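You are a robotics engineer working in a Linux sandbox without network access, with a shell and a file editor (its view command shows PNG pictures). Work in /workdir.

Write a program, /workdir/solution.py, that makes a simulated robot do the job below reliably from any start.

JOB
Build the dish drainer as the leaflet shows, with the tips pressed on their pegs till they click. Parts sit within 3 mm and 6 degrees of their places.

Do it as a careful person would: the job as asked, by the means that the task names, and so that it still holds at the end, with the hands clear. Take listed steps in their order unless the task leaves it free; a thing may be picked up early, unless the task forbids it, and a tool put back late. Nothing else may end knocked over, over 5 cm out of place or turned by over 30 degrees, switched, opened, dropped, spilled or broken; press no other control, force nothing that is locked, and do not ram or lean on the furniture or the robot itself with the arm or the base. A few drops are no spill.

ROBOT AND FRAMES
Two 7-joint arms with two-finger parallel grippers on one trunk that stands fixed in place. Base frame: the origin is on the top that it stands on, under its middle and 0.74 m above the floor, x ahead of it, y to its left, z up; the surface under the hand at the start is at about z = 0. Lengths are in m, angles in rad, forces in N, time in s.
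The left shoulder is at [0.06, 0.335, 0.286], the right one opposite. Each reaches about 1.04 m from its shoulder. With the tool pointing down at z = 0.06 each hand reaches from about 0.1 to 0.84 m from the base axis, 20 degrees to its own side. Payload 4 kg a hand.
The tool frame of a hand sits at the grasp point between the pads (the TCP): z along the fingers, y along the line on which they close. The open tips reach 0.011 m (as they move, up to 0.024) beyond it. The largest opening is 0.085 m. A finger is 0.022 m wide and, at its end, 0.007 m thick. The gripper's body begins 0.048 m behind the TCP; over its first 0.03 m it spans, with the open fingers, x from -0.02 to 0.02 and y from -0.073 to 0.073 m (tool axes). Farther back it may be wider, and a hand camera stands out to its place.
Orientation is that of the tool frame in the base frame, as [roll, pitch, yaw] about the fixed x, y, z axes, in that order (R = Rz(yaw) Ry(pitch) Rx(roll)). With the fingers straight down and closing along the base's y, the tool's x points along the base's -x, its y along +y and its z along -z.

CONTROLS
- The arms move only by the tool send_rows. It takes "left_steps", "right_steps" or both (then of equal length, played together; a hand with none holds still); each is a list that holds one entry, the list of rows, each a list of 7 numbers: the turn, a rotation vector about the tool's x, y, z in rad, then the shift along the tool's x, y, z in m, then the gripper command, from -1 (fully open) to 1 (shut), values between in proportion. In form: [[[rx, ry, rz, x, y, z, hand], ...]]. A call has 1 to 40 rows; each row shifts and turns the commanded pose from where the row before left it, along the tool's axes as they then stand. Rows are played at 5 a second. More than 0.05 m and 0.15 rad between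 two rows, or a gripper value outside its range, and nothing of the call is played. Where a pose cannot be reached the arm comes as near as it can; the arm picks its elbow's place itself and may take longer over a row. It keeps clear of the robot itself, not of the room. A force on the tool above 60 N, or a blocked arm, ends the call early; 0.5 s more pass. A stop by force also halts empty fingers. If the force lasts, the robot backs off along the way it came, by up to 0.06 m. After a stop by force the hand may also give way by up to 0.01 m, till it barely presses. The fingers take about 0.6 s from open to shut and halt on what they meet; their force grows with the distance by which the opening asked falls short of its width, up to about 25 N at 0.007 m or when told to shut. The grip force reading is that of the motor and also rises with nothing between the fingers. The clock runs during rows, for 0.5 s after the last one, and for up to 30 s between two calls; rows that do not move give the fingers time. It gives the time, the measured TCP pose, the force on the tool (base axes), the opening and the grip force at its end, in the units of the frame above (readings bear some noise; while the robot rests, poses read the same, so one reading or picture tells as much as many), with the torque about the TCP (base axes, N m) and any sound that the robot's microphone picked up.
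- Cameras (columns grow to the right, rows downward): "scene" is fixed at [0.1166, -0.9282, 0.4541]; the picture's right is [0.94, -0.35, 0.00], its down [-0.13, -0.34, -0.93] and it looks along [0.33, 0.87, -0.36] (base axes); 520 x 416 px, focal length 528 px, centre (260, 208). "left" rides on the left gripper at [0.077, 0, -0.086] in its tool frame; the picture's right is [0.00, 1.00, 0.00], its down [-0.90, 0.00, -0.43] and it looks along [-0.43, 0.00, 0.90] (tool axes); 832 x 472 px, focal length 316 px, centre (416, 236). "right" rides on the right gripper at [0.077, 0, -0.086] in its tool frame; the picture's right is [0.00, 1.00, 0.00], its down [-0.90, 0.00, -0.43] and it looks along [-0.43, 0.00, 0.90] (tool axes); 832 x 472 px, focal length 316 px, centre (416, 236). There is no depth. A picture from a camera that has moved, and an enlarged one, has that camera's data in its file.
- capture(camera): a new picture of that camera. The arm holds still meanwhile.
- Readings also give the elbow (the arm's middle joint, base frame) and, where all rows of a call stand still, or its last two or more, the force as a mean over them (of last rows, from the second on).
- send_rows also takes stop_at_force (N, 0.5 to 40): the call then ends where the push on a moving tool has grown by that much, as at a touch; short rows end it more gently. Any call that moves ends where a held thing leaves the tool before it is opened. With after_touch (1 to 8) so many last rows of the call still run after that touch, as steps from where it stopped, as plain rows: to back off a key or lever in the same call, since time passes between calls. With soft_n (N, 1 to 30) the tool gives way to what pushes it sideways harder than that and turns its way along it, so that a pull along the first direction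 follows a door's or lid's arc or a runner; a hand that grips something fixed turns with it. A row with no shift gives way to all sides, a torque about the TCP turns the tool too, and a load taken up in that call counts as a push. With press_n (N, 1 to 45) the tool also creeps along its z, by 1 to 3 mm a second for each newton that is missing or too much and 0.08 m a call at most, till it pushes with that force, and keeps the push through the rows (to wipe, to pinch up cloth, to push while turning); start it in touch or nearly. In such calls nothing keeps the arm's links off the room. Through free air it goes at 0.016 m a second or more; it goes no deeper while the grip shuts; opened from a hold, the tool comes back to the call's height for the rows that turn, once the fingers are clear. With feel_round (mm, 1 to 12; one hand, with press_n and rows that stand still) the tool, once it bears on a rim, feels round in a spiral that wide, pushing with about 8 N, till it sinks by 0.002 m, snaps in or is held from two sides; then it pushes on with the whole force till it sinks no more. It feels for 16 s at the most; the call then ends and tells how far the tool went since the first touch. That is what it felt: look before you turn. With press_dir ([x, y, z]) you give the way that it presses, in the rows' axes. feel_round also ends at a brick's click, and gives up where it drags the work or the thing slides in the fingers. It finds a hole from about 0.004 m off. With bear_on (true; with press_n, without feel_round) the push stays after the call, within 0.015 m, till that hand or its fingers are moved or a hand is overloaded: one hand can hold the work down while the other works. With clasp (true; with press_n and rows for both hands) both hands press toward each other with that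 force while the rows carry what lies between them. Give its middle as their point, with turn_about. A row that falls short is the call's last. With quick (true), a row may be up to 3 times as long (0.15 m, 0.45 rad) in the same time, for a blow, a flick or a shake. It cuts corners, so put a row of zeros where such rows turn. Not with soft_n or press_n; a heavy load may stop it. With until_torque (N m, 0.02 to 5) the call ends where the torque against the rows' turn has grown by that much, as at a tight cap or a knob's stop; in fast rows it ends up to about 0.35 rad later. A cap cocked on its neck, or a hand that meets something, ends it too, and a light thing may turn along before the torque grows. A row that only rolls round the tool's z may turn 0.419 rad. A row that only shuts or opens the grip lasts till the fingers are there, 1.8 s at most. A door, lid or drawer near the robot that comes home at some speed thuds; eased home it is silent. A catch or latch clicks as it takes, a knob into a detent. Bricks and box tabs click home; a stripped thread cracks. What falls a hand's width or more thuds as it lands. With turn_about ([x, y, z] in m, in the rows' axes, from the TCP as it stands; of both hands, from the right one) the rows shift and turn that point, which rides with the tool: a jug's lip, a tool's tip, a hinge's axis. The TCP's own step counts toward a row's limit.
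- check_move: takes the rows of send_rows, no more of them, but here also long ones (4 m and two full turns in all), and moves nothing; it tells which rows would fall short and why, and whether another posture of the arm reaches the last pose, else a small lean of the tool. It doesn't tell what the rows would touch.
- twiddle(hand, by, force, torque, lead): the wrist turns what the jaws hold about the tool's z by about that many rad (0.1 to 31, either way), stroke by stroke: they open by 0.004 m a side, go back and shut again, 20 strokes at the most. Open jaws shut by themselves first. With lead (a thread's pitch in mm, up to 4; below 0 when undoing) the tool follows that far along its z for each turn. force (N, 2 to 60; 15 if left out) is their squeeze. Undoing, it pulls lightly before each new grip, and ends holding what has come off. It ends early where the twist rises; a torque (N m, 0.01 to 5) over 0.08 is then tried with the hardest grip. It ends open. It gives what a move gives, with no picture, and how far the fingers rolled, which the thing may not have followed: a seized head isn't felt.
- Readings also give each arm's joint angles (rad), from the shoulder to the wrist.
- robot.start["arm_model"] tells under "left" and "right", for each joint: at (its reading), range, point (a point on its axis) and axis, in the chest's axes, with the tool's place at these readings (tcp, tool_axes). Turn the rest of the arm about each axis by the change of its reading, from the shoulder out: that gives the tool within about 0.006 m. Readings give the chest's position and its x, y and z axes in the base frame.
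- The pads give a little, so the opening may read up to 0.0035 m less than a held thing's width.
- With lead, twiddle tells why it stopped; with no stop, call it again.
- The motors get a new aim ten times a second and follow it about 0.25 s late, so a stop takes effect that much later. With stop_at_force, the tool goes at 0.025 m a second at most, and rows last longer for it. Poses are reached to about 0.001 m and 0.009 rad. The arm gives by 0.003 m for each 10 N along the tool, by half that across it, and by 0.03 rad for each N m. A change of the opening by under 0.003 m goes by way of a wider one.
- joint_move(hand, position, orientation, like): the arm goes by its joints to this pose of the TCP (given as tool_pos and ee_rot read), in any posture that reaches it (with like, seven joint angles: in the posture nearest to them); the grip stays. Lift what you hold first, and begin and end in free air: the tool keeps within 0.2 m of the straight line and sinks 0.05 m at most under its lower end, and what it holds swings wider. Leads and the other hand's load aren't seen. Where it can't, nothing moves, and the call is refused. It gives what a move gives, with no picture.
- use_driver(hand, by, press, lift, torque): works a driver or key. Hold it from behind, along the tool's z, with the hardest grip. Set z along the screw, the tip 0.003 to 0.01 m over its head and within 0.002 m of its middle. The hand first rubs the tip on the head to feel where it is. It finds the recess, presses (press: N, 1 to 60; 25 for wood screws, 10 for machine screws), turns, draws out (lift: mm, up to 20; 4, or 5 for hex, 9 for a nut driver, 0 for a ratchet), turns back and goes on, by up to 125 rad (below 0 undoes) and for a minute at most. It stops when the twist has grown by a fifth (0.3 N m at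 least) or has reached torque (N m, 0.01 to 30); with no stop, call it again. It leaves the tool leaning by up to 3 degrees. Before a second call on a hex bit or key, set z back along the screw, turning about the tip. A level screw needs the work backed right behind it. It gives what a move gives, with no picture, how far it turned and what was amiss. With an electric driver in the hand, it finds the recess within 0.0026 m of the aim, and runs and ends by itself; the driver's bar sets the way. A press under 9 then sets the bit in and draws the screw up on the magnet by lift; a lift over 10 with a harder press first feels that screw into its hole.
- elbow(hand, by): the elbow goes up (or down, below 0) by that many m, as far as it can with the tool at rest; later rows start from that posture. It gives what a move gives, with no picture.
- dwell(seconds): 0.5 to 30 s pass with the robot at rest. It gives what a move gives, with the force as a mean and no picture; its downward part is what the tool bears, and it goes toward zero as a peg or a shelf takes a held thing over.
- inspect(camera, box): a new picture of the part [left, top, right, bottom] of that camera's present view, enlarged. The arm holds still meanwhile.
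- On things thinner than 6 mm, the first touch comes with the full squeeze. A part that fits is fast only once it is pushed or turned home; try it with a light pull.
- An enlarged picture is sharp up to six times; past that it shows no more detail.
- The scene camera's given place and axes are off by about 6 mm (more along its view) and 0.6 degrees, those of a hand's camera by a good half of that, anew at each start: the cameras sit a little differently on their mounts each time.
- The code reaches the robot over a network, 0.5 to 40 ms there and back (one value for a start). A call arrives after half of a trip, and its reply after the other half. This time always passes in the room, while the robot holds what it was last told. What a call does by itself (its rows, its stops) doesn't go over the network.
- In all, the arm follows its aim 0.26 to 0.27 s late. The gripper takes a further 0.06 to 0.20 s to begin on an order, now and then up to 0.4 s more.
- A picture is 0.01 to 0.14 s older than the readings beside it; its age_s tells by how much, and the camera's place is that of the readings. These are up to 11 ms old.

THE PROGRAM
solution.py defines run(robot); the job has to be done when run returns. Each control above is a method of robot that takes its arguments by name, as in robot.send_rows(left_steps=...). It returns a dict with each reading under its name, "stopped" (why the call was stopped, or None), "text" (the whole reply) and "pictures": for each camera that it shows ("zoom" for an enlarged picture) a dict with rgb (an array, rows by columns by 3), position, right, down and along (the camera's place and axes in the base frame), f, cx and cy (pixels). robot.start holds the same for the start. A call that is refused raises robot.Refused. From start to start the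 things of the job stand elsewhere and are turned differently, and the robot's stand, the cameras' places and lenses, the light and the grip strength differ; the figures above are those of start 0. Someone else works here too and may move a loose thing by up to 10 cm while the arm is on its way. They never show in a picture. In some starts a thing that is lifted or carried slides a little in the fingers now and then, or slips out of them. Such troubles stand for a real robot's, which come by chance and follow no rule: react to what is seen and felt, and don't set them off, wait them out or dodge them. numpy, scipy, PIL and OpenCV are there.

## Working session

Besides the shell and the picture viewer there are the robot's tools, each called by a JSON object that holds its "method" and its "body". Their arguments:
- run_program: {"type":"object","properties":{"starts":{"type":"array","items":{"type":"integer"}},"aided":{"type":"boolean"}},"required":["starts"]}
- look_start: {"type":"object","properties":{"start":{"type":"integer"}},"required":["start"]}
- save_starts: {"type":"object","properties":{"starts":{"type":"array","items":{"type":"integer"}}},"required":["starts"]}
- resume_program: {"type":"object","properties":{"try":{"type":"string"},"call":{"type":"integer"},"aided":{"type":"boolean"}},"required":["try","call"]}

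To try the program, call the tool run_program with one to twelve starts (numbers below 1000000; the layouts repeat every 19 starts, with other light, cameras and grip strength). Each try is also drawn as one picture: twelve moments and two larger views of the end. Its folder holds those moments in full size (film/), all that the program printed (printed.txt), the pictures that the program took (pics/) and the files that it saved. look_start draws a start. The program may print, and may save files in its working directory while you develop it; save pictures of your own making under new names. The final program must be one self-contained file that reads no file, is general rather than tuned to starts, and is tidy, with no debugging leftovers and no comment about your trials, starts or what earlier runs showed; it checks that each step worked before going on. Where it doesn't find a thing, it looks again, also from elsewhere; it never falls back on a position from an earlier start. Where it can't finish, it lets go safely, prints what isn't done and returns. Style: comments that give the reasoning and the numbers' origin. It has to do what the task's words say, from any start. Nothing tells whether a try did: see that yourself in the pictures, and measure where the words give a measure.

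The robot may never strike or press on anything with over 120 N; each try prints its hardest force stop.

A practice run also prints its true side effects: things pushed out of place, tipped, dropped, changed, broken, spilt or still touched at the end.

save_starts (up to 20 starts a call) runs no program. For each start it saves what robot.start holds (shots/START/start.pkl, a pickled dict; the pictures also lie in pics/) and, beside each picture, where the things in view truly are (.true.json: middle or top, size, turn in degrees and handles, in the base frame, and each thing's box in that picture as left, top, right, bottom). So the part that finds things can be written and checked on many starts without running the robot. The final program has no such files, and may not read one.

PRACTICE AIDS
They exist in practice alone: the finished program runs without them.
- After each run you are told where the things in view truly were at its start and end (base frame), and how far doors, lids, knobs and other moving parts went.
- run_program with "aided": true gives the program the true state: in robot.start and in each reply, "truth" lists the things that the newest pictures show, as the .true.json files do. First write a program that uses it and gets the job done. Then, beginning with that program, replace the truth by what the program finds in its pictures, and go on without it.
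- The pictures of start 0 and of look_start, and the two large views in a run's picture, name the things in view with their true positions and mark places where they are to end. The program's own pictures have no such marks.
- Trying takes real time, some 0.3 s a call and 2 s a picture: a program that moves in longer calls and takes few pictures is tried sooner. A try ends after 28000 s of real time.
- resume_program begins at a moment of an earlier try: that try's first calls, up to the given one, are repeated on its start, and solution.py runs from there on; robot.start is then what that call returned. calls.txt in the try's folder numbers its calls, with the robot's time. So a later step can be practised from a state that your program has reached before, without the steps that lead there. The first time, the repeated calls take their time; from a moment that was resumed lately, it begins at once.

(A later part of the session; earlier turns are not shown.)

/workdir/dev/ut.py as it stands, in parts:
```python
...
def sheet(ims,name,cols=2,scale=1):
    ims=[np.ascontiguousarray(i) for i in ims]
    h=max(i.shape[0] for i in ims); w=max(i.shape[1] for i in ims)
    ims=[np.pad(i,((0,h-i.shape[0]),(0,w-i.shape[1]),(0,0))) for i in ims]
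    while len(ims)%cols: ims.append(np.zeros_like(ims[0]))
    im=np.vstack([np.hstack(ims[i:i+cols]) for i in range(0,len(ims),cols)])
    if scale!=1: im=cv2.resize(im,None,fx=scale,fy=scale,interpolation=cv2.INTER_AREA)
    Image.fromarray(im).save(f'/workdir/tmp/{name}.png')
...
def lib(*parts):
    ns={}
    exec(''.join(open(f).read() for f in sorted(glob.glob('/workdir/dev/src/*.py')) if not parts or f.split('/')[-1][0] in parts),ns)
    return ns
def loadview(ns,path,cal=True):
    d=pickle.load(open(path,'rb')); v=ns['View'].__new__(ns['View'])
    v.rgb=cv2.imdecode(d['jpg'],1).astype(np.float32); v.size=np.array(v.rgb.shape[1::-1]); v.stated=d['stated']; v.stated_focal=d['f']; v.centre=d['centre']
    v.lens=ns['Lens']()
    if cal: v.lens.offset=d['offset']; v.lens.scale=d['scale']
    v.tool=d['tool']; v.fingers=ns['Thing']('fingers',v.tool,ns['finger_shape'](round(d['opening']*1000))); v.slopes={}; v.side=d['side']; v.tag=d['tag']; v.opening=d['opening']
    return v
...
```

{"method": "run_program", "body": {"starts": [19,20,21,22,23,24], "aided": true}}

```text
start 19: the program ran to its end; ended at 40 s after 17 calls; force stops 0; side effects: none; picture: runs/013_start19/film.png
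truly, at the start (base frame, m): drainer rail middle [0.187, 0.247, 0.011], turned 71.0 degrees; drainer rail middle [0.166, -0.017, 0.011], turned -125.0 degrees; tall plate hoop middle [0.43, 0.369, 0.064], turned -83.0 degrees; tall plate hoop middle [0.389, 0.364, 0.064], turned -83.0 degrees; tall plate hoop middle [0.472, 0.374, 0.064], turned -83.0 degrees; low plate hoop middle [0.346, 0.358, 0.046], turned -83.0 degrees; low plate hoop middle [0.304, 0.353, 0.046], turned -83.0 degrees; glass peg middle [0.32, -0.233, 0.058], turned 93.0 degrees; glass peg middle [0.364, -0.231, 0.058], turned 93.0 degrees; glass peg middle [0.409, -0.229, 0.058], turned 93.0 degrees; cutlery cup middle [0.508, -0.365, 0.04], turned -109.0 degrees; cup divider middle [0.455, -0.227, 0.054], turned -87.0 degrees; cup divider middle [0.499, -0.224, 0.054], turned -87.0 degrees; peg tip middle [0.362, -0.365, 0.01], turned 87.0 degrees; peg holder middle [0.407, -0.229, 0.015], turned -87.0 degrees; drainer base middle [0.415, 0.03, 0.015], turned -90.0 degrees
truly, at the end (base frame, m): drainer rail middle [0.187, 0.247, 0.011], turned 71.0 degrees; drainer rail middle [0.166, -0.017, 0.011], turned -125.0 degrees; tall plate hoop middle [0.43, 0.369, 0.064], turned -83.0 degrees; tall plate hoop middle [0.389, 0.364, 0.064], turned -83.0 degrees; tall plate hoop middle [0.472, 0.374, 0.064], turned -83.0 degrees; low plate hoop middle [0.346, 0.358, 0.046], turned -83.0 degrees; low plate hoop middle [0.304, 0.353, 0.046], turned -83.0 degrees; glass peg middle [0.32, -0.233, 0.058], turned 93.0 degrees; glass peg middle [0.364, -0.231, 0.058], turned 93.0 degrees; glass peg middle [0.409, -0.229, 0.058], turned 93.0 degrees; cutlery cup middle [0.508, -0.365, 0.04],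 turned -109.0 degrees; cup divider middle [0.455, -0.227, 0.054], turned -87.0 degrees; cup divider middle [0.499, -0.224, 0.054], turned -87.0 degrees; peg tip middle [0.17, -0.348, 0.01], turned 57.0 degrees; peg tip middle [0.224, -0.186, 0.01], turned 172.0 degrees; peg tip middle [0.362, -0.365, 0.01], turned 87.0 degrees

start 20: the program ran to its end; ended at 41 s after 17 calls; force stops 0; side effects: none; picture: runs/013_start20/film.png
truly, at the start (base frame, m): drainer rail middle [0.256, 0.112, 0.011], turned -104.0 degrees; drainer rail middle [0.161, -0.093, 0.011], turned -88.0 degrees; tall plate hoop middle [0.46, 0.34, 0.064], turned -83.0 degrees; tall plate hoop middle [0.418, 0.335, 0.064], turned -83.0 degrees; tall plate hoop middle [0.502, 0.345, 0.064], turned -83.0 degrees; low plate hoop middle [0.375, 0.33, 0.046], turned -83.0 degrees; low plate hoop middle [0.333, 0.326, 0.046], turned -83.0 degrees; glass peg middle [0.34, -0.228, 0.058], turned 77.0 degrees; glass peg middle [0.384, -0.238, 0.058], turned 77.0 degrees; glass peg middle [0.428, -0.248, 0.058], turned 77.0 degrees; cutlery cup middle [0.267, -0.102, 0.04], turned 4.0 degrees; cup divider middle [0.472, -0.258, 0.054], turned -103.0 degrees; cup divider middle [0.515, -0.268, 0.054], turned -103.0 degrees; peg tip middle [0.243, -0.288, 0.01], turned -174.0 degrees; peg tip middle [0.644, -0.364, 0.01], turned 156.0 degrees; peg holder middle [0.426, -0.248, 0.015], turned -103.0 degrees
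truly, at the end (base frame, m): drainer rail middle [0.256, 0.112, 0.011], turned -104.0 degrees; drainer rail middle [0.161, -0.093, 0.011], turned -88.0 degrees; tall plate hoop middle [0.46, 0.34, 0.064], turned -83.0 degrees; tall plate hoop middle [0.418, 0.335, 0.064], turned -83.0 degrees; tall plate hoop middle [0.502, 0.345, 0.064], turned -83.0 degrees; low plate hoop middle [0.375, 0.33, 0.046], turned -83.0 degrees; low plate hoop middle [0.333, 0.326, 0.046], turned -83.0 degrees; glass peg middle [0.34, -0.228, 0.058], turned 77.0 degrees; glass peg middle [0.384, -0.238, 0.058], turned 77.0 degrees; glass peg middle [0.428, -0.248, 0.058], turned 77.0 degrees; cutlery cup middle [0.267, -0.102, 0.04], turned 4.0 degrees; cup divider middle [0.472, -0.258, 0.054], turned -103.0 degrees; cup divider middle [0.515, -0.268, 0.054], turned -103.0 degrees; peg tip middle [0.289, -0.337, 0.01], turned -123.0 degrees; peg tip middle [0.243, -0.288, 0.01], turned -174.0 degrees; peg tip middle [0.644, -0.364, 0.01], turned 156.0 degrees

start 21: the program ran to its end; ended at 41 s after 17 calls; force stops 0; side effects: none; picture: runs/013_start21/film.png
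truly, at the start (base frame, m): drainer rail middle [0.186, 0.156, 0.011], turned 69.0 degrees; drainer rail middle [0.156, -0.121, 0.011], turned -72.0 degrees; tall plate hoop middle [0.454, 0.335, 0.064], turned -88.0 degrees; tall plate hoop middle [0.412, 0.334, 0.064], turned -88.0 degrees; tall plate hoop middle [0.496, 0.336, 0.064], turned -88.0 degrees; low plate hoop middle [0.369, 0.333, 0.046], turned -88.0 degrees; low plate hoop middle [0.327, 0.332, 0.046], turned -88.0 degrees; glass peg middle [0.337, -0.21, 0.058], turned 90.0 degrees; glass peg middle [0.382, -0.21, 0.058], turned 90.0 degrees; glass peg middle [0.427, -0.21, 0.058], turned 90.0 degrees; cutlery cup middle [0.378, -0.407, 0.04], turned 52.0 degrees; cup divider middle [0.472, -0.21, 0.054], turned -90.0 degrees; cup divider middle [0.516, -0.21, 0.054], turned -90.0 degrees; peg tip middle [0.408, -0.278, 0.01], turned -35.0 degrees; peg tip middle [0.497, -0.305, 0.01], turned -126.0 degrees; peg holder middle [0.425, -0.21, 0.015], turned -90.0 degrees
truly, at the end (base frame, m): drainer rail middle [0.186, 0.156, 0.011], turned 69.0 degrees; drainer rail middle [0.156, -0.121, 0.011], turned -72.0 degrees; tall plate hoop middle [0.454, 0.335, 0.064], turned -88.0 degrees; tall plate hoop middle [0.412, 0.334, 0.064], turned -88.0 degrees; tall plate hoop middle [0.496, 0.336, 0.064], turned -88.0 degrees; low plate hoop middle [0.369, 0.333, 0.046], turned -88.0 degrees; low plate hoop middle [0.327, 0.332, 0.046], turned -88.0 degrees; glass peg middle [0.337, -0.21, 0.058], turned 90.0 degrees; glass peg middle [0.382, -0.21, 0.058], turned 90.0 degrees; glass peg middle [0.427, -0.21, 0.058], turned 90.0 degrees; cutlery cup middle [0.378, -0.407, 0.04], turned 52.0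 degrees; cup divider middle [0.472, -0.21, 0.054], turned -90.0 degrees; cup divider middle [0.516, -0.21, 0.054], turned -90.0 degrees; peg tip middle [0.408, -0.278, 0.01], turned -35.0 degrees; peg tip middle [0.497, -0.305, 0.01], turned -126.0 degrees; hoop holder middle [0.411, 0.334, 0.015], turned -88.0 degrees

start 22: the program ran to its end; ended at 41 s after 17 calls; force stops 0; side effects: none; picture: runs/013_start22/film.png
truly, at the start (base frame, m): drainer rail middle [0.152, 0.129, 0.011], turned -130.0 degrees; drainer rail middle [0.152, -0.2, 0.011], turned -83.0 degrees; tall plate hoop middle [0.473, 0.35, 0.064], turned -84.0 degrees; tall plate hoop middle [0.431, 0.345, 0.064], turned -84.0 degrees; tall plate hoop middle [0.514, 0.354, 0.064], turned -84.0 degrees; low plate hoop middle [0.387, 0.341, 0.046], turned -84.0 degrees; low plate hoop middle [0.346, 0.337, 0.046], turned -84.0 degrees; glass peg middle [0.381, -0.245, 0.058], turned 101.0 degrees; glass peg middle [0.425, -0.237, 0.058], turned 101.0 degrees; glass peg middle [0.47, -0.228, 0.058], turned 101.0 degrees; cutlery cup middle [0.36, -0.356, 0.04], turned -107.0 degrees; cup divider middle [0.514, -0.219, 0.054], turned -79.0 degrees; cup divider middle [0.557, -0.21, 0.054], turned -79.0 degrees; peg tip middle [0.236, -0.234, 0.01], turned -76.0 degrees; peg tip middle [0.253, -0.396, 0.01], turned 167.0 degrees; peg tip middle [0.597, -0.332, 0.01], turned 140.0 degrees
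truly, at the end (base frame, m): drainer rail middle [0.152, 0.129, 0.011], turned -130.0 degrees; drainer rail middle [0.152, -0.2, 0.011], turned -83.0 degrees; tall plate hoop middle [0.473, 0.35, 0.064], turned -84.0 degrees; tall plate hoop middle [0.431, 0.345, 0.064], turned -84.0 degrees; tall plate hoop middle [0.514, 0.354, 0.064], turned -84.0 degrees; low plate hoop middle [0.387, 0.341, 0.046], turned -84.0 degrees; low plate hoop middle [0.346, 0.337, 0.046], turned -84.0 degrees; glass peg middle [0.381, -0.245, 0.058], turned 101.0 degrees; glass peg middle [0.425, -0.237, 0.058], turned 101.0 degrees; glass peg middle [0.47, -0.228, 0.058], turned 101.0 degrees; cutlery cup middle [0.36, -0.356, 0.04], turned -107.0 degrees; cup divider middle [0.514, -0.219, 0.054], turned -79.0 degrees; cup divider middle [0.557, -0.21, 0.054], turned -79.0 degrees; peg tip middle [0.236, -0.234, 0.01], turned -76.0 degrees; peg tip middle [0.253, -0.396, 0.01], turned 167.0 degrees; peg tip middle [0.597, -0.332, 0.01], turned 140.0 degrees

start 23: the program ran to its end; ended at 53 s after 17 calls; force stops 0; side effects: none; picture: runs/013_start23/film.png
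truly, at the start (base frame, m): drainer rail middle [0.195, 0.141, 0.011], turned 31.0 degrees; drainer rail middle [0.194, -0.133, 0.011], turned -49.0 degrees; tall plate hoop middle [0.493, 0.273, 0.064], turned -81.0 degrees; tall plate hoop middle [0.452, 0.266, 0.064], turned -81.0 degrees; tall plate hoop middle [0.535, 0.279, 0.064], turned -81.0 degrees; low plate hoop middle [0.409, 0.26, 0.046], turned -81.0 degrees; low plate hoop middle [0.367, 0.253, 0.046], turned -81.0 degrees; glass peg middle [0.316, -0.343, 0.058], turned 104.0 degrees; glass peg middle [0.36, -0.332, 0.058], turned 104.0 degrees; glass peg middle [0.404, -0.321, 0.058], turned 104.0 degrees; cutlery cup middle [0.404, -0.463, 0.04], turned 163.0 degrees; cup divider middle [0.447, -0.31, 0.054], turned -76.0 degrees; cup divider middle [0.49, -0.3, 0.054], turned -76.0 degrees; peg tip middle [0.574, -0.409, 0.01], turned 73.0 degrees; peg tip middle [0.638, -0.377, 0.01], turned 13.0 degrees; peg tip middle [0.301, -0.569, 0.01], turned 62.0 degrees
truly, at the end (base frame, m): drainer rail middle [0.195, 0.141, 0.011], turned 31.0 degrees; drainer rail middle [0.194, -0.133, 0.011], turned -49.0 degrees; tall plate hoop middle [0.493, 0.273, 0.064], turned -81.0 degrees; tall plate hoop middle [0.452, 0.266, 0.064], turned -81.0 degrees; tall plate hoop middle [0.535, 0.279, 0.064], turned -81.0 degrees; low plate hoop middle [0.409, 0.26, 0.046], turned -81.0 degrees; low plate hoop middle [0.367, 0.253, 0.046], turned -81.0 degrees; glass peg middle [0.316, -0.343, 0.058], turned 104.0 degrees; glass peg middle [0.36, -0.332, 0.058], turned 104.0 degrees; glass peg middle [0.404, -0.321, 0.058], turned 104.0 degrees; cutlery cup middle [0.404, -0.463, 0.04], turned 163.0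 degrees; cup divider middle [0.447, -0.31, 0.054], turned -76.0 degrees; cup divider middle [0.49, -0.3, 0.054], turned -76.0 degrees; peg tip middle [0.574, -0.409, 0.01], turned 73.0 degrees; peg tip middle [0.638, -0.377, 0.01], turned 13.0 degrees; peg tip middle [0.301, -0.569, 0.01], turned 62.0 degrees

start 24: the program ran to its end; ended at 40 s after 17 calls; force stops 0; side effects: none; picture: runs/013_start24/film.png
truly, at the start (base frame, m): drainer rail middle [0.112, 0.029, 0.011], turned 108.0 degrees; drainer rail middle [0.214, 0.034, 0.011], turned -84.0 degrees; tall plate hoop middle [0.436, 0.38, 0.064], turned -72.0 degrees; tall plate hoop middle [0.396, 0.367, 0.064], turned -72.0 degrees; tall plate hoop middle [0.476, 0.393, 0.064], turned -72.0 degrees; low plate hoop middle [0.355, 0.354, 0.046], turned -72.0 degrees; low plate hoop middle [0.315, 0.341, 0.046], turned -72.0 degrees; glass peg middle [0.28, -0.196, 0.058], turned 91.0 degrees; glass peg middle [0.325, -0.195, 0.058], turned 91.0 degrees; glass peg middle [0.37, -0.195, 0.058], turned 91.0 degrees; cutlery cup middle [0.359, -0.352, 0.04], turned -148.0 degrees; cup divider middle [0.415, -0.194, 0.054], turned -89.0 degrees; cup divider middle [0.459, -0.193, 0.054], turned -89.0 degrees; peg tip middle [0.196, -0.417, 0.01], turned -123.0 degrees; peg tip middle [0.511, -0.299, 0.01], turned 132.0 degrees; peg tip middle [0.271, -0.316, 0.01], turned -81.0 degrees
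truly, at the end (base frame, m): drainer rail middle [0.112, 0.029, 0.011], turned 108.0 degrees; drainer rail middle [0.214, 0.034, 0.011], turned -84.0 degrees; tall plate hoop middle [0.436, 0.38, 0.064], turned -72.0 degrees; tall plate hoop middle [0.396, 0.367, 0.064], turned -72.0 degrees; tall plate hoop middle [0.476, 0.393, 0.064], turned -72.0 degrees; low plate hoop middle [0.355, 0.354, 0.046], turned -72.0 degrees; low plate hoop middle [0.315, 0.341, 0.046], turned -72.0 degrees; glass peg middle [0.28, -0.196, 0.058], turned 91.0 degrees; glass peg middle [0.325, -0.195, 0.058], turned 91.0 degrees; glass peg middle [0.37, -0.195, 0.058], turned 91.0 degrees; cutlery cup middle [0.359, -0.352, 0.04], turned -148.0 degrees; cup divider middle [0.415, -0.194, 0.054], turned -89.0 degrees; cup divider middle [0.459, -0.193, 0.054], turned -89.0 degrees; peg tip middle [0.196, -0.417, 0.01], turned -123.0 degrees; peg tip middle [0.511, -0.299, 0.01], turned 132.0 degrees; peg tip middle [0.271, -0.316, 0.01], turned -81.0 degrees
```

```bash
cd /workdir; ls -la --time-style=full-iso runs/013*/v001.pkl runs/013*/v006.pkl
```

```text
-rw-r--r-- 1 agent agent 514544 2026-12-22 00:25:35.724618958 +0000 runs/013_start19/v001.pkl
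-rw-r--r-- 1 agent agent 558886 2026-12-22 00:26:04.693661691 +0000 runs/013_start19/v006.pkl
-rw-r--r-- 1 agent agent 527637 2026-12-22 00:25:21.033948284 +0000 runs/013_start20/v001.pkl
-rw-r--r-- 1 agent agent 571718 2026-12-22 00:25:51.873070346 +0000 runs/013_start20/v006.pkl
-rw-r--r-- 1 agent agent 537074 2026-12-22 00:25:39.255692428 +0000 runs/013_start21/v001.pkl
-rw-r--r-- 1 agent agent 524570 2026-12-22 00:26:08.607757958 +0000 runs/013_start21/v006.pkl
-rw-r--r-- 1 agent agent 528293 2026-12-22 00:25:21.358479605 +0000 runs/013_start22/v001.pkl
-rw-r--r-- 1 agent agent 554117 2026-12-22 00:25:54.136937121 +0000 runs/013_start22/v006.pkl
-rw-r--r-- 1 agent agent 529572 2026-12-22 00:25:29.478919021 +0000 runs/013_start23/v001.pkl
-rw-r--r-- 1 agent agent 589936 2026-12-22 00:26:00.204735419 +0000 runs/013_start23/v006.pkl
-rw-r--r-- 1 agent agent 520607 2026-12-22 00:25:20.457726928 +0000 runs/013_start24/v001.pkl
-rw-r--r-- 1 agent agent 542508 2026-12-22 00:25:53.049183436 +0000 runs/013_start24/v006.pkl
```

{"method": "run_program", "body": {"starts": [25,26,27,28,29,30,31,32,33,34,35,36], "aided": true}}

```text
start 25: the program ran to its end; ended at 40 s after 17 calls; force stops 0; side effects: none; picture: runs/014_start25/film.png
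truly, at the start (base frame, m): drainer rail middle [0.222, 0.22, 0.011], turned -83.0 degrees; drainer rail middle [0.148, -0.094, 0.011], turned -83.0 degrees; tall plate hoop middle [0.468, 0.317, 0.064], turned -80.0 degrees; tall plate hoop middle [0.426, 0.31, 0.064], turned -80.0 degrees; tall plate hoop middle [0.509, 0.325, 0.064], turned -80.0 degrees; low plate hoop middle [0.383, 0.302, 0.046], turned -80.0 degrees; low plate hoop middle [0.342, 0.295, 0.046], turned -80.0 degrees; glass peg middle [0.306, -0.207, 0.058], turned 86.0 degrees; glass peg middle [0.351, -0.21, 0.058], turned 86.0 degrees; glass peg middle [0.396, -0.213, 0.058], turned 86.0 degrees; cutlery cup middle [0.606, -0.277, 0.04], turned 103.0 degrees; cup divider middle [0.441, -0.217, 0.054], turned -94.0 degrees; cup divider middle [0.485, -0.22, 0.054], turned -94.0 degrees; peg tip middle [0.489, -0.369, 0.01], turned 105.0 degrees; peg tip middle [0.428, -0.345, 0.01], turned 146.0 degrees; peg tip middle [0.162, -0.27, 0.01], turned -40.0 degrees
truly, at the end (base frame, m): drainer rail middle [0.222, 0.22, 0.011], turned -83.0 degrees; drainer rail middle [0.148, -0.094, 0.011], turned -83.0 degrees; tall plate hoop middle [0.468, 0.317, 0.064], turned -80.0 degrees; tall plate hoop middle [0.426, 0.31, 0.064], turned -80.0 degrees; tall plate hoop middle [0.509, 0.325, 0.064], turned -80.0 degrees; low plate hoop middle [0.383, 0.302, 0.046], turned -80.0 degrees; low plate hoop middle [0.342, 0.295, 0.046], turned -80.0 degrees; glass peg middle [0.306, -0.207, 0.058], turned 86.0 degrees; glass peg middle [0.351, -0.21, 0.058], turned 86.0 degrees; glass peg middle [0.396, -0.213, 0.058], turned 86.0 degrees; cutlery cup middle [0.606, -0.277, 0.04], turned 103.0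 degrees; cup divider middle [0.441, -0.217, 0.054], turned -94.0 degrees; cup divider middle [0.485, -0.22, 0.054], turned -94.0 degrees; peg tip middle [0.489, -0.369, 0.01], turned 105.0 degrees; peg tip middle [0.428, -0.345, 0.01], turned 146.0 degrees; peg tip middle [0.162, -0.27, 0.01], turned -40.0 degrees

start 26: the program ran to its end; ended at 41 s after 17 calls; force stops 0; side effects: none; picture: runs/014_start26/film.png
truly, at the start (base frame, m): drainer rail middle [0.184, 0.173, 0.011], turned 16.0 degrees; drainer rail middle [0.172, -0.043, 0.011], turned 135.0 degrees; tall plate hoop middle [0.35, 0.334, 0.064], turned -87.0 degrees; tall plate hoop middle [0.308, 0.332, 0.064], turned -87.0 degrees; tall plate hoop middle [0.392, 0.337, 0.064], turned -87.0 degrees; low plate hoop middle [0.265, 0.33, 0.046], turned -87.0 degrees; low plate hoop middle [0.223, 0.327, 0.046], turned -87.0 degrees; glass peg middle [0.319, -0.232, 0.058], turned 96.0 degrees; glass peg middle [0.364, -0.227, 0.058], turned 96.0 degrees; glass peg middle [0.409, -0.222, 0.058], turned 96.0 degrees; cutlery cup middle [0.508, -0.401, 0.04], turned -142.0 degrees; cup divider middle [0.454, -0.217, 0.054], turned -84.0 degrees; cup divider middle [0.497, -0.213, 0.054], turned -84.0 degrees; peg tip middle [0.223, -0.213, 0.01], turned -40.0 degrees; peg tip middle [0.224, -0.324, 0.01], turned 98.0 degrees; peg tip middle [0.62, -0.235, 0.01], turned 70.0 degrees
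truly, at the end (base frame, m): drainer rail middle [0.184, 0.173, 0.011], turned 16.0 degrees; drainer rail middle [0.172, -0.043, 0.011], turned 135.0 degrees; tall plate hoop middle [0.35, 0.334, 0.064], turned -87.0 degrees; tall plate hoop middle [0.308, 0.332, 0.064], turned -87.0 degrees; tall plate hoop middle [0.392, 0.337, 0.064], turned -87.0 degrees; low plate hoop middle [0.265, 0.33, 0.046], turned -87.0 degrees; low plate hoop middle [0.223, 0.327, 0.046], turned -87.0 degrees; glass peg middle [0.319, -0.232, 0.058], turned 96.0 degrees; glass peg middle [0.364, -0.227, 0.058], turned 96.0 degrees; glass peg middle [0.409, -0.222, 0.058], turned 96.0 degrees; cutlery cup middle [0.508, -0.401, 0.04], turned -142.0 degrees; cup divider middle [0.454, -0.217, 0.054], turned -84.0 degrees; cup divider middle [0.497, -0.213, 0.054], turned -84.0 degrees; peg tip middle [0.223, -0.213, 0.01], turned -40.0 degrees; peg tip middle [0.224, -0.324, 0.01], turned 98.0 degrees; peg tip middle [0.62, -0.235, 0.01], turned 70.0 degrees

start 27: the program ran to its end; ended at 41 s after 17 calls; force stops 0; side effects: none; picture: runs/014_start27/film.png
truly, at the start (base frame, m): drainer rail middle [0.129, 0.081, 0.011], turned 85.0 degrees; drainer rail middle [0.212, -0.088, 0.011], turned -96.0 degrees; tall plate hoop middle [0.395, 0.289, 0.064], turned -114.0 degrees; tall plate hoop middle [0.356, 0.305, 0.064], turned -114.0 degrees; tall plate hoop middle [0.433, 0.272, 0.064], turned -114.0 degrees; low plate hoop middle [0.317, 0.323, 0.046], turned -114.0 degrees; low plate hoop middle [0.278, 0.34, 0.046], turned -114.0 degrees; glass peg middle [0.273, -0.247, 0.058], turned 89.0 degrees; glass peg middle [0.318, -0.248,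 0.058], turned 89.0 degrees; glass peg middle [0.363, -0.248, 0.058], turned 89.0 degrees; cutlery cup middle [0.255, -0.513, 0.04], turned 38.0 degrees; cup divider middle [0.409, -0.249, 0.054], turned -91.0 degrees; cup divider middle [0.453, -0.249, 0.054], turned -91.0 degrees; peg tip middle [0.146, -0.251, 0.01], turned -111.0 degrees; peg tip middle [0.459, -0.323, 0.01], turned 142.0 degrees; peg tip middle [0.255, -0.337, 0.01], turned 115.0 degrees
truly, at the end (base frame, m): drainer rail middle [0.129, 0.081, 0.011], turned 85.0 degrees; drainer rail middle [0.212, -0.088, 0.011], turned -96.0 degrees; tall plate hoop middle [0.395, 0.289, 0.064], turned -114.0 degrees; tall plate hoop middle [0.356, 0.305, 0.064], turned -114.0 degrees; tall plate hoop middle [0.433, 0.272, 0.064], turned -114.0 degrees; low plate hoop middle [0.317, 0.323, 0.046], turned -114.0 degrees; low plate hoop middle [0.278, 0.34, 0.046], turned -114.0 degrees; glass peg middle [0.273, -0.247, 0.058], turned 89.0 degrees; glass peg middle [0.318, -0.248, 0.058], turned 89.0 degrees; glass peg middle [0.363, -0.248, 0.058], turned 89.0 degrees; cutlery cup middle [0.255, -0.513, 0.04], turned 38.0 degrees; cup divider middle [0.409, -0.249, 0.054], turned -91.0 degrees; cup divider middle [0.453, -0.249, 0.054], turned -91.0 degrees; peg tip middle [0.146, -0.251, 0.01], turned -111.0 degrees; peg tip middle [0.459, -0.323, 0.01], turned 142.0 degrees; peg tip middle [0.255, -0.337, 0.01], turned 115.0 degrees

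start 28: the program ran to its end; ended at 56 s after 17 calls; force stops 0; side effects: none; picture: runs/014_start28/film.png
truly, at the start (base frame, m): drainer rail middle [0.184, -0.03, 0.011], turned 179.0 degrees; drainer rail middle [0.136, -0.192, 0.011], turned 28.0 degrees; tall plate hoop middle [0.442, 0.152, 0.064], turned -97.0 degrees; tall plate hoop middle [0.401, 0.157, 0.064], turned -97.0 degrees; tall plate hoop middle [0.484, 0.147, 0.064], turned -97.0 degrees; low plate hoop middle [0.357, 0.162, 0.046], turned -97.0 degrees; low plate hoop middle [0.316, 0.167, 0.046], turned -97.0 degrees; glass peg middle [0.34, -0.407, 0.058], turned 91.0 degrees; glass peg middle [0.385, -0.407, 0.058], turned 91.0 degrees; glass peg middle [0.43, -0.406, 0.058], turned 91.0 degrees; cutlery cup middle [0.436, -0.531, 0.04], turned 18.0 degrees; cup divider middle [0.476, -0.405, 0.054], turned -89.0 degrees; cup divider middle [0.52, -0.404, 0.054], turned -89.0 degrees; peg tip middle [0.288, -0.578, 0.01], turned 119.0 degrees; peg tip middle [0.683, -0.408, 0.01], turned -61.0 degrees; peg tip middle [0.324, -0.628, 0.01], turned -162.0 degrees
truly, at the end (base frame, m): drainer rail middle [0.184, -0.03, 0.011], turned 179.0 degrees; drainer rail middle [0.136, -0.192, 0.011], turned 28.0 degrees; tall plate hoop middle [0.442, 0.152, 0.064], turned -97.0 degrees; tall plate hoop middle [0.401, 0.157, 0.064], turned -97.0 degrees; tall plate hoop middle [0.484, 0.147, 0.064], turned -97.0 degrees; low plate hoop middle [0.357, 0.162, 0.046], turned -97.0 degrees; low plate hoop middle [0.316, 0.167, 0.046], turned -97.0 degrees; glass peg middle [0.34, -0.407, 0.058], turned 91.0 degrees; glass peg middle [0.385, -0.407, 0.058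], turned 91.0 degrees; glass peg middle [0.43, -0.406, 0.058], turned 91.0 degrees; cutlery cup middle [0.436, -0.531, 0.04], turned 18.0 degrees; cup divider middle [0.476, -0.405, 0.054], turned -89.0 degrees; cup divider middle [0.52, -0.404, 0.054], turned -89.0 degrees; peg tip middle [0.288, -0.578, 0.01], turned 119.0 degrees; peg tip middle [0.683, -0.408, 0.01], turned -61.0 degrees; peg tip middle [0.324, -0.628, 0.01], turned -162.0 degrees

start 29: the program ran to its end; ended at 47 s after 17 calls; force stops 0; side effects: none; picture: runs/014_start29/film.png
truly, at the start (base frame, m): drainer rail middle [0.184, -0.098, 0.011], turned 132.0 degrees; tall plate hoop middle [0.431, 0.225, 0.064], turned -75.0 degrees; tall plate hoop middle [0.391, 0.215, 0.064], turned -75.0 degrees; tall plate hoop middle [0.472, 0.236, 0.064], turned -75.0 degrees; low plate hoop middle [0.349, 0.204, 0.046], turned -75.0 degrees; low plate hoop middle [0.308, 0.193, 0.046], turned -75.0 degrees; glass peg middle [0.327, -0.291, 0.058], turned 90.0 degrees; glass peg middle [0.372, -0.291, 0.058], turned 90.0 degrees; glass peg middle [0.417, -0.291, 0.058], turned 90.0 degrees; cutlery cup middle [0.616, -0.434, 0.04], turned 104.0 degrees; cup divider middle [0.462, -0.291, 0.054], turned -90.0 degrees; cup divider middle [0.506, -0.291, 0.054], turned -90.0 degrees; peg tip middle [0.477, -0.5, 0.01], turned 12.0 degrees; peg tip middle [0.451, -0.398, 0.01], turned -52.0 degrees; peg tip middle [0.398, -0.387, 0.01], turned -111.0 degrees; dish drainer leaflet middle [0.657, -0.061, 0.133], turned -89.0 degrees
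truly, at the end (base frame, m): drainer rail middle [0.184, -0.098, 0.011], turned 132.0 degrees; drainer rail middle [0.149, -0.311, 0.011], turned -84.0 degrees; tall plate hoop middle [0.431, 0.225, 0.064], turned -75.0 degrees; tall plate hoop middle [0.391, 0.215, 0.064], turned -75.0 degrees; tall plate hoop middle [0.472, 0.236, 0.064], turned -75.0 degrees; low plate hoop middle [0.349, 0.204, 0.046], turned -75.0 degrees; low plate hoop middle [0.308, 0.193, 0.046], turned -75.0 degrees; glass peg middle [0.327, -0.291, 0.058], turned 90.0 degrees; glass peg middle [0.372, -0.291, 0.058], turned 90.0 degrees; glass peg middle [0.417, -0.291, 0.058], turned 90.0 degrees; cutlery cup middle [0.616, -0.434, 0.04], turned 104.0 degrees; cup divider middle [0.462, -0.291, 0.054], turned -90.0 degrees; cup divider middle [0.506, -0.291, 0.054], turned -90.0 degrees; peg tip middle [0.477, -0.5, 0.01], turned 12.0 degrees; peg tip middle [0.451, -0.398, 0.01], turned -52.0 degrees; peg tip middle [0.398, -0.387, 0.01], turned -111.0 degrees
!! left 0.33 90 None 0.0032239733485280855

start 30: the program ran to its end; ended at 42 s after 17 calls; force stops 0; side effects: none; picture: runs/014_start30/film.png
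truly, at the start (base frame, m): drainer rail middle [0.15, 0.099, 0.011], turned 30.0 degrees; drainer rail middle [0.143, -0.33, 0.011], turned 84.0 degrees; tall plate hoop middle [0.456, 0.228, 0.064], turned -89.0 degrees; tall plate hoop middle [0.414, 0.227, 0.064], turned -89.0 degrees; tall plate hoop middle [0.498, 0.228, 0.064], turned -89.0 degrees; low plate hoop middle [0.37, 0.227, 0.046], turned -89.0 degrees; low plate hoop middle [0.328, 0.226, 0.046], turned -89.0 degrees; glass peg middle [0.301, -0.34, 0.058], turned 103.0 degrees; glass peg middle [0.345, -0.33, 0.058], turned 103.0 degrees; glass peg middle [0.389, -0.32, 0.058], turned 103.0 degrees; cutlery cup middle [0.352, -0.544, 0.04], turned -118.0 degrees; cup divider middle [0.433, -0.31, 0.054], turned -77.0 degrees; cup divider middle [0.476, -0.3, 0.054], turned -77.0 degrees; peg tip middle [0.218, -0.124, 0.01], turned -7.0 degrees; peg tip middle [0.408, -0.439, 0.01], turned 179.0 degrees; peg tip middle [0.22, -0.35, 0.01], turned -120.0 degrees
truly, at the end (base frame, m): drainer rail middle [0.15, 0.099, 0.011], turned 30.0 degrees; drainer rail middle [0.143, -0.33, 0.011], turned 84.0 degrees; tall plate hoop middle [0.456, 0.228, 0.064], turned -89.0 degrees; tall plate hoop middle [0.414, 0.227, 0.064], turned -89.0 degrees; tall plate hoop middle [0.498, 0.228, 0.064], turned -89.0 degrees; low plate hoop middle [0.37, 0.227, 0.046], turned -89.0 degrees; low plate hoop middle [0.328, 0.226, 0.046], turned -89.0 degrees; glass peg middle [0.301, -0.34, 0.058], turned 103.0 degrees; glass peg middle [0.345, -0.33, 0.058], turned 103.0 degrees; glass peg middle [0.389, -0.32, 0.058], turned 103.0 degrees; cutlery cup middle [0.352, -0.544, 0.04], turned -118.0 degrees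; cup divider middle [0.433, -0.31, 0.054], turned -77.0 degrees; cup divider middle [0.476, -0.3, 0.054], turned -77.0 degrees; peg tip middle [0.218, -0.124, 0.01], turned -7.0 degrees; peg tip middle [0.408, -0.439, 0.01], turned 179.0 degrees; peg tip middle [0.22, -0.35, 0.01], turned -120.0 degrees

start 31: the program ran to its end; ended at 41 s after 17 calls; force stops 0; side effects: none; picture: runs/014_start31/film.png
truly, at the start (base frame, m): drainer rail middle [0.186, 0.128, 0.011], turned 38.0 degrees; drainer rail middle [0.267, -0.125, 0.011], turned -91.0 degrees; tall plate hoop middle [0.554, 0.342, 0.064], turned -105.0 degrees; tall plate hoop middle [0.513, 0.352, 0.064], turned -105.0 degrees; tall plate hoop middle [0.594, 0.331, 0.064], turned -105.0 degrees; low plate hoop middle [0.471, 0.364, 0.046], turned -105.0 degrees; low plate hoop middle [0.43, 0.375, 0.046], turned -105.0 degrees; glass peg middle [0.342, -0.214, 0.058], turned 86.0 degrees; glass peg middle [0.387, -0.217, 0.058], turned 86.0 degrees; glass peg middle [0.432, -0.22, 0.058], turned 86.0 degrees; cutlery cup middle [0.309, -0.372, 0.04], turned 145.0 degrees; cup divider middle [0.477, -0.223, 0.054], turned -94.0 degrees; cup divider middle [0.521, -0.226, 0.054], turned -94.0 degrees; peg tip middle [0.177, 0.01, 0.01], turned 3.0 degrees; peg tip middle [0.499, -0.392, 0.01], turned -163.0 degrees; peg holder middle [0.43, -0.22, 0.015], turned -94.0 degrees
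truly, at the end (base frame, m): drainer rail middle [0.186, 0.128, 0.011], turned 38.0 degrees; drainer rail middle [0.267, -0.125, 0.011], turned -91.0 degrees; tall plate hoop middle [0.554, 0.342, 0.064], turned -105.0 degrees; tall plate hoop middle [0.513, 0.352, 0.064], turned -105.0 degrees; tall plate hoop middle [0.594, 0.331, 0.064], turned -105.0 degrees; low plate hoop middle [0.471, 0.364, 0.046], turned -105.0 degrees; low plate hoop middle [0.43, 0.375, 0.046], turned -105.0 degrees; glass peg middle [0.342, -0.214, 0.058], turned 86.0 degrees; glass peg middle [0.387, -0.217, 0.058], turned 86.0 degrees; glass peg middle [0.432, -0.22, 0.058], turned 86.0 degrees; cutlery cup middle [0.309, -0.372, 0.04], turned 145.0 degrees; cup divider middle [0.477, -0.223, 0.054], turned -94.0 degrees; cup divider middle [0.521, -0.226, 0.054], turned -94.0 degrees; peg tip middle [0.175, -0.033, 0.01], turned -106.0 degrees; peg tip middle [0.177, 0.01, 0.01], turned 3.0 degrees; peg tip middle [0.499, -0.392, 0.01], turned -163.0 degrees
!! left 0.33 90 None 0.006030942819875127

start 32: the program ran to its end; ended at 47 s after 17 calls; force stops 0; side effects: none; picture: runs/014_start32/film.png
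truly, at the start (base frame, m): drainer rail middle [0.264, -0.072, 0.011], turned 93.0 degrees; drainer rail middle [0.185, -0.234, 0.011], turned -87.0 degrees; tall plate hoop middle [0.427, 0.129, 0.064], turned -98.0 degrees; tall plate hoop middle [0.386, 0.135, 0.064], turned -98.0 degrees; tall plate hoop middle [0.469, 0.123, 0.064], turned -98.0 degrees; low plate hoop middle [0.343, 0.141, 0.046], turned -98.0 degrees; low plate hoop middle [0.301, 0.147, 0.046], turned -98.0 degrees; glass peg middle [0.356, -0.428, 0.058], turned 94.0 degrees; glass peg middle [0.401, -0.425, 0.058], turned 94.0 degrees; glass peg middle [0.445, -0.422, 0.058], turned 94.0 degrees; cutlery cup middle [0.434, -0.559, 0.04], turned -134.0 degrees; cup divider middle [0.491, -0.418, 0.054], turned -86.0 degrees; cup divider middle [0.535, -0.415, 0.054], turned -86.0 degrees; peg tip middle [0.246, -0.595, 0.01], turned 73.0 degrees; peg tip middle [0.212, -0.487, 0.01], turned 2.0 degrees; peg tip middle [0.253, -0.206, 0.01], turned 88.0 degrees
truly, at the end (base frame, m): drainer rail middle [0.264, -0.072, 0.011], turned 93.0 degrees; drainer rail middle [0.185, -0.234, 0.011], turned -87.0 degrees; tall plate hoop middle [0.427, 0.129, 0.064], turned -98.0 degrees; tall plate hoop middle [0.386, 0.135, 0.064], turned -98.0 degrees; tall plate hoop middle [0.469, 0.123, 0.064], turned -98.0 degrees; low plate hoop middle [0.343, 0.141, 0.046], turned -98.0 degrees; low plate hoop middle [0.301, 0.147, 0.046], turned -98.0 degrees; glass peg middle [0.356, -0.428, 0.058], turned 94.0 degrees; glass peg middle [0.401, -0.425, 0.058], turned 94.0 degrees; glass peg middle [0.445, -0.422, 0.058], turned 94.0 degrees; cutlery cup middle [0.434, -0.559, 0.04], turned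 -134.0 degrees; cup divider middle [0.491, -0.418, 0.054], turned -86.0 degrees; cup divider middle [0.535, -0.415, 0.054], turned -86.0 degrees; peg tip middle [0.246, -0.595, 0.01], turned 73.0 degrees; peg tip middle [0.212, -0.487, 0.01], turned 2.0 degrees; peg tip middle [0.253, -0.206, 0.01], turned 88.0 degrees

start 33: the program ran to its end; ended at 40 s after 17 calls; force stops 0; side effects: none; picture: runs/014_start33/film.png
truly, at the start (base frame, m): drainer rail middle [0.224, 0.1, 0.011], turned 111.0 degrees; drainer rail middle [0.183, -0.193, 0.011], turned -115.0 degrees; tall plate hoop middle [0.397, 0.323, 0.064], turned -81.0 degrees; tall plate hoop middle [0.355, 0.317, 0.064], turned -81.0 degrees; tall plate hoop middle [0.438, 0.33, 0.064], turned -81.0 degrees; low plate hoop middle [0.312, 0.31, 0.046], turned -81.0 degrees; low plate hoop middle [0.271, 0.304, 0.046], turned -81.0 degrees; glass peg middle [0.357, -0.199, 0.058], turned 86.0 degrees; glass peg middle [0.401, -0.202, 0.058], turned 86.0 degrees; glass peg middle [0.446, -0.206, 0.058], turned 86.0 degrees; cutlery cup middle [0.602, -0.317, 0.04], turned 87.0 degrees; cup divider middle [0.491, -0.209, 0.054], turned -94.0 degrees; cup divider middle [0.535, -0.213, 0.054], turned -94.0 degrees; peg tip middle [0.366, -0.342, 0.01], turned 73.0 degrees; peg tip middle [0.444, -0.353, 0.01], turned -137.0 degrees; peg tip middle [0.459, -0.303, 0.01], turned -41.0 degrees
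truly, at the end (base frame, m): drainer rail middle [0.224, 0.1, 0.011], turned 111.0 degrees; drainer rail middle [0.183, -0.193, 0.011], turned -115.0 degrees; tall plate hoop middle [0.397, 0.323, 0.064], turned -81.0 degrees; tall plate hoop middle [0.355, 0.317, 0.064], turned -81.0 degrees; tall plate hoop middle [0.438, 0.33, 0.064], turned -81.0 degrees; low plate hoop middle [0.312, 0.31, 0.046], turned -81.0 degrees; low plate hoop middle [0.271, 0.304, 0.046], turned -81.0 degrees; glass peg middle [0.357, -0.199, 0.058], turned 86.0 degrees; glass peg middle [0.401, -0.202, 0.058], turned 86.0 degrees; glass peg middle [0.446, -0.206, 0.058], turned 86.0 degrees; cutlery cup middle [0.602, -0.317, 0.04], turned 87.0 degrees; cup divider middle [0.491, -0.209, 0.054], turned -94.0 degrees; cup divider middle [0.535, -0.213, 0.054], turned -94.0 degrees; peg tip middle [0.366, -0.342, 0.01], turned 73.0 degrees; peg tip middle [0.444, -0.353, 0.01], turned -137.0 degrees; peg tip middle [0.459, -0.303, 0.01], turned -41.0 degrees

start 34: the program ran to its end; ended at 41 s after 17 calls; force stops 0; side effects: none; picture: runs/014_start34/film.png
truly, at the start (base frame, m): drainer rail middle [0.207, -0.06, 0.011], turned -42.0 degrees; tall plate hoop middle [0.482, 0.348, 0.064], turned -94.0 degrees; tall plate hoop middle [0.44, 0.351, 0.064], turned -94.0 degrees; tall plate hoop middle [0.524, 0.345, 0.064], turned -94.0 degrees; low plate hoop middle [0.397, 0.354, 0.046], turned -94.0 degrees; low plate hoop middle [0.355, 0.356, 0.046], turned -94.0 degrees; glass peg middle [0.317, -0.202, 0.058], turned 79.0 degrees; glass peg middle [0.361, -0.21, 0.058], turned 79.0 degrees; glass peg middle [0.405, -0.219, 0.058],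 turned 79.0 degrees; cutlery cup middle [0.542, -0.387, 0.04], turned 42.0 degrees; cup divider middle [0.45, -0.227, 0.054], turned -101.0 degrees; cup divider middle [0.493, -0.235, 0.054], turned -101.0 degrees; peg tip middle [0.299, -0.32, 0.01], turned 5.0 degrees; peg tip middle [0.38, -0.343, 0.01], turned -122.0 degrees; peg tip middle [0.261, -0.377, 0.01], turned -28.0 degrees; peg holder middle [0.403, -0.218, 0.015], turned -101.0 degrees
truly, at the end (base frame, m): drainer rail middle [0.227, 0.292, 0.011], turned 98.0 degrees; drainer rail middle [0.207, -0.06, 0.011], turned -42.0 degrees; tall plate hoop middle [0.482, 0.348, 0.064], turned -94.0 degrees; tall plate hoop middle [0.44, 0.351, 0.064], turned -94.0 degrees; tall plate hoop middle [0.524, 0.345, 0.064], turned -94.0 degrees; low plate hoop middle [0.397, 0.354, 0.046], turned -94.0 degrees; low plate hoop middle [0.355, 0.356, 0.046], turned -94.0 degrees; glass peg middle [0.317, -0.202, 0.058], turned 79.0 degrees; glass peg middle [0.361, -0.21, 0.058], turned 79.0 degrees; glass peg middle [0.405, -0.219, 0.058], turned 79.0 degrees; cutlery cup middle [0.542, -0.387, 0.04], turned 42.0 degrees; cup divider middle [0.45, -0.227, 0.054], turned -101.0 degrees; cup divider middle [0.493, -0.235, 0.054], turned -101.0 degrees; peg tip middle [0.299, -0.32, 0.01], turned 5.0 degrees; peg tip middle [0.38, -0.343, 0.01], turned -122.0 degrees; peg tip middle [0.261, -0.377, 0.01], turned -28.0 degrees

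start 35: the program ran to its end; ended at 48 s after 17 calls; force stops 0; side effects: none; picture: runs/014_start35/film.png
truly, at the start (base frame, m): drainer rail middle [0.196, 0.13, 0.011], turned -41.0 degrees; drainer rail middle [0.122, -0.152, 0.011], turned 44.0 degrees; tall plate hoop middle [0.442, 0.407, 0.064], turned -84.0 degrees; tall plate hoop middle [0.4, 0.403, 0.064], turned -84.0 degrees; tall plate hoop middle [0.484, 0.412, 0.064], turned -84.0 degrees; low plate hoop middle [0.357, 0.399, 0.046], turned -84.0 degrees; low plate hoop middle [0.315, 0.394, 0.046], turned -84.0 degrees; glass peg middle [0.367, -0.104, 0.058], turned 88.0 degrees; glass peg middle [0.412, -0.106, 0.058], turned 88.0 degrees; glass peg middle [0.457, -0.108, 0.058], turned 88.0 degrees; cutlery cup middle [0.393, -0.264, 0.04], turned 170.0 degrees; cup divider middle [0.502, -0.11, 0.054], turned -92.0 degrees; cup divider middle [0.546, -0.112, 0.054], turned -92.0 degrees; peg tip middle [0.16, 0.005, 0.01], turned -177.0 degrees; peg tip middle [0.313, -0.082, 0.01], turned -42.0 degrees; peg tip middle [0.291, -0.27, 0.01], turned -41.0 degrees
truly, at the end (base frame, m): drainer rail middle [0.196, 0.13, 0.011], turned -41.0 degrees; drainer rail middle [0.122, -0.152, 0.011], turned 44.0 degrees; tall plate hoop middle [0.442, 0.407, 0.064], turned -84.0 degrees; tall plate hoop middle [0.4, 0.403, 0.064], turned -84.0 degrees; tall plate hoop middle [0.484, 0.412, 0.064], turned -84.0 degrees; low plate hoop middle [0.357, 0.399, 0.046], turned -84.0 degrees; low plate hoop middle [0.315, 0.394, 0.046], turned -84.0 degrees; glass peg middle [0.367, -0.104, 0.058], turned 88.0 degrees; glass peg middle [0.412, -0.106, 0.058], turned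 88.0 degrees; glass peg middle [0.457, -0.108, 0.058], turned 88.0 degrees; cutlery cup middle [0.393, -0.264, 0.04], turned 170.0 degrees; cup divider middle [0.502, -0.11, 0.054], turned -92.0 degrees; cup divider middle [0.546, -0.112, 0.054], turned -92.0 degrees; peg tip middle [0.16, 0.005, 0.01], turned -177.0 degrees; peg tip middle [0.313, -0.082, 0.01], turned -42.0 degrees; peg tip middle [0.291, -0.27, 0.01], turned -41.0 degrees

start 36: the program ran to its end; ended at 41 s after 17 calls; force stops 0; side effects: none; picture: runs/014_start36/film.png
truly, at the start (base frame, m): drainer rail middle [0.15, 0.073, 0.011], turned 53.0 degrees; drainer rail middle [0.191, -0.207, 0.011], turned -125.0 degrees; tall plate hoop middle [0.459, 0.281, 0.064], turned -117.0 degrees; tall plate hoop middle [0.422, 0.301, 0.064], turned -117.0 degrees; tall plate hoop middle [0.496, 0.262, 0.064], turned -117.0 degrees; low plate hoop middle [0.383, 0.321, 0.046], turned -117.0 degrees; low plate hoop middle [0.346, 0.34, 0.046], turned -117.0 degrees; glass peg middle [0.312, -0.256, 0.058], turned 91.0 degrees; glass peg middle [0.357, -0.256, 0.058], turned 91.0 degrees; glass peg middle [0.402, -0.255, 0.058], turned 91.0 degrees; cutlery cup middle [0.531, -0.364, 0.04], turned 69.0 degrees; cup divider middle [0.447, -0.255, 0.054], turned -89.0 degrees; cup divider middle [0.491, -0.254, 0.054], turned -89.0 degrees; peg tip middle [0.365, -0.319, 0.01], turned 81.0 degrees; peg tip middle [0.353, -0.386, 0.01], turned 124.0 degrees; peg tip middle [0.47, -0.447, 0.01], turned 165.0 degrees
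truly, at the end (base frame, m): drainer rail middle [0.15, 0.073, 0.011], turned 53.0 degrees; drainer rail middle [0.191, -0.207, 0.011], turned -125.0 degrees; tall plate hoop middle [0.459, 0.281, 0.064], turned -117.0 degrees; tall plate hoop middle [0.422, 0.301, 0.064], turned -117.0 degrees; tall plate hoop middle [0.496, 0.262, 0.064], turned -117.0 degrees; low plate hoop middle [0.383, 0.321, 0.046], turned -117.0 degrees; low plate hoop middle [0.346, 0.34, 0.046], turned -117.0 degrees; glass peg middle [0.312, -0.256, 0.058], turned 91.0 degrees; glass peg middle [0.357, -0.256, 0.058], turned 91.0 degrees; glass peg middle [0.402, -0.255, 0.058], turned 91.0 degrees; cutlery cup middle [0.531, -0.364, 0.04], turned 69.0 degrees; cup divider middle [0.447, -0.255, 0.054], turned -89.0 degrees; cup divider middle [0.491, -0.254, 0.054], turned -89.0 degrees; peg tip middle [0.365, -0.319, 0.01], turned 81.0 degrees; peg tip middle [0.353, -0.386, 0.01], turned 124.0 degrees; peg tip middle [0.47, -0.447, 0.01], turned 165.0 degrees
```

```bash
cd /workdir; cat runs/01[34]*/printed.txt | head; cd dev; python - <<'P'
from ut import *
ns=lib()
ims=[loadview(ns,glob.glob(f'/workdir/runs/01[34]_start{s}/v00{k}.pkl')[0]).rgb.astype(np.uint8) for s in range(19,37) for k in (3,4)]
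sheet(ims,'surv',4,0.5)
P
```

```text
!! left 0.33 90 None 0.0032239733485280855
!! left 0.33 90 None 0.006030942819875127
```

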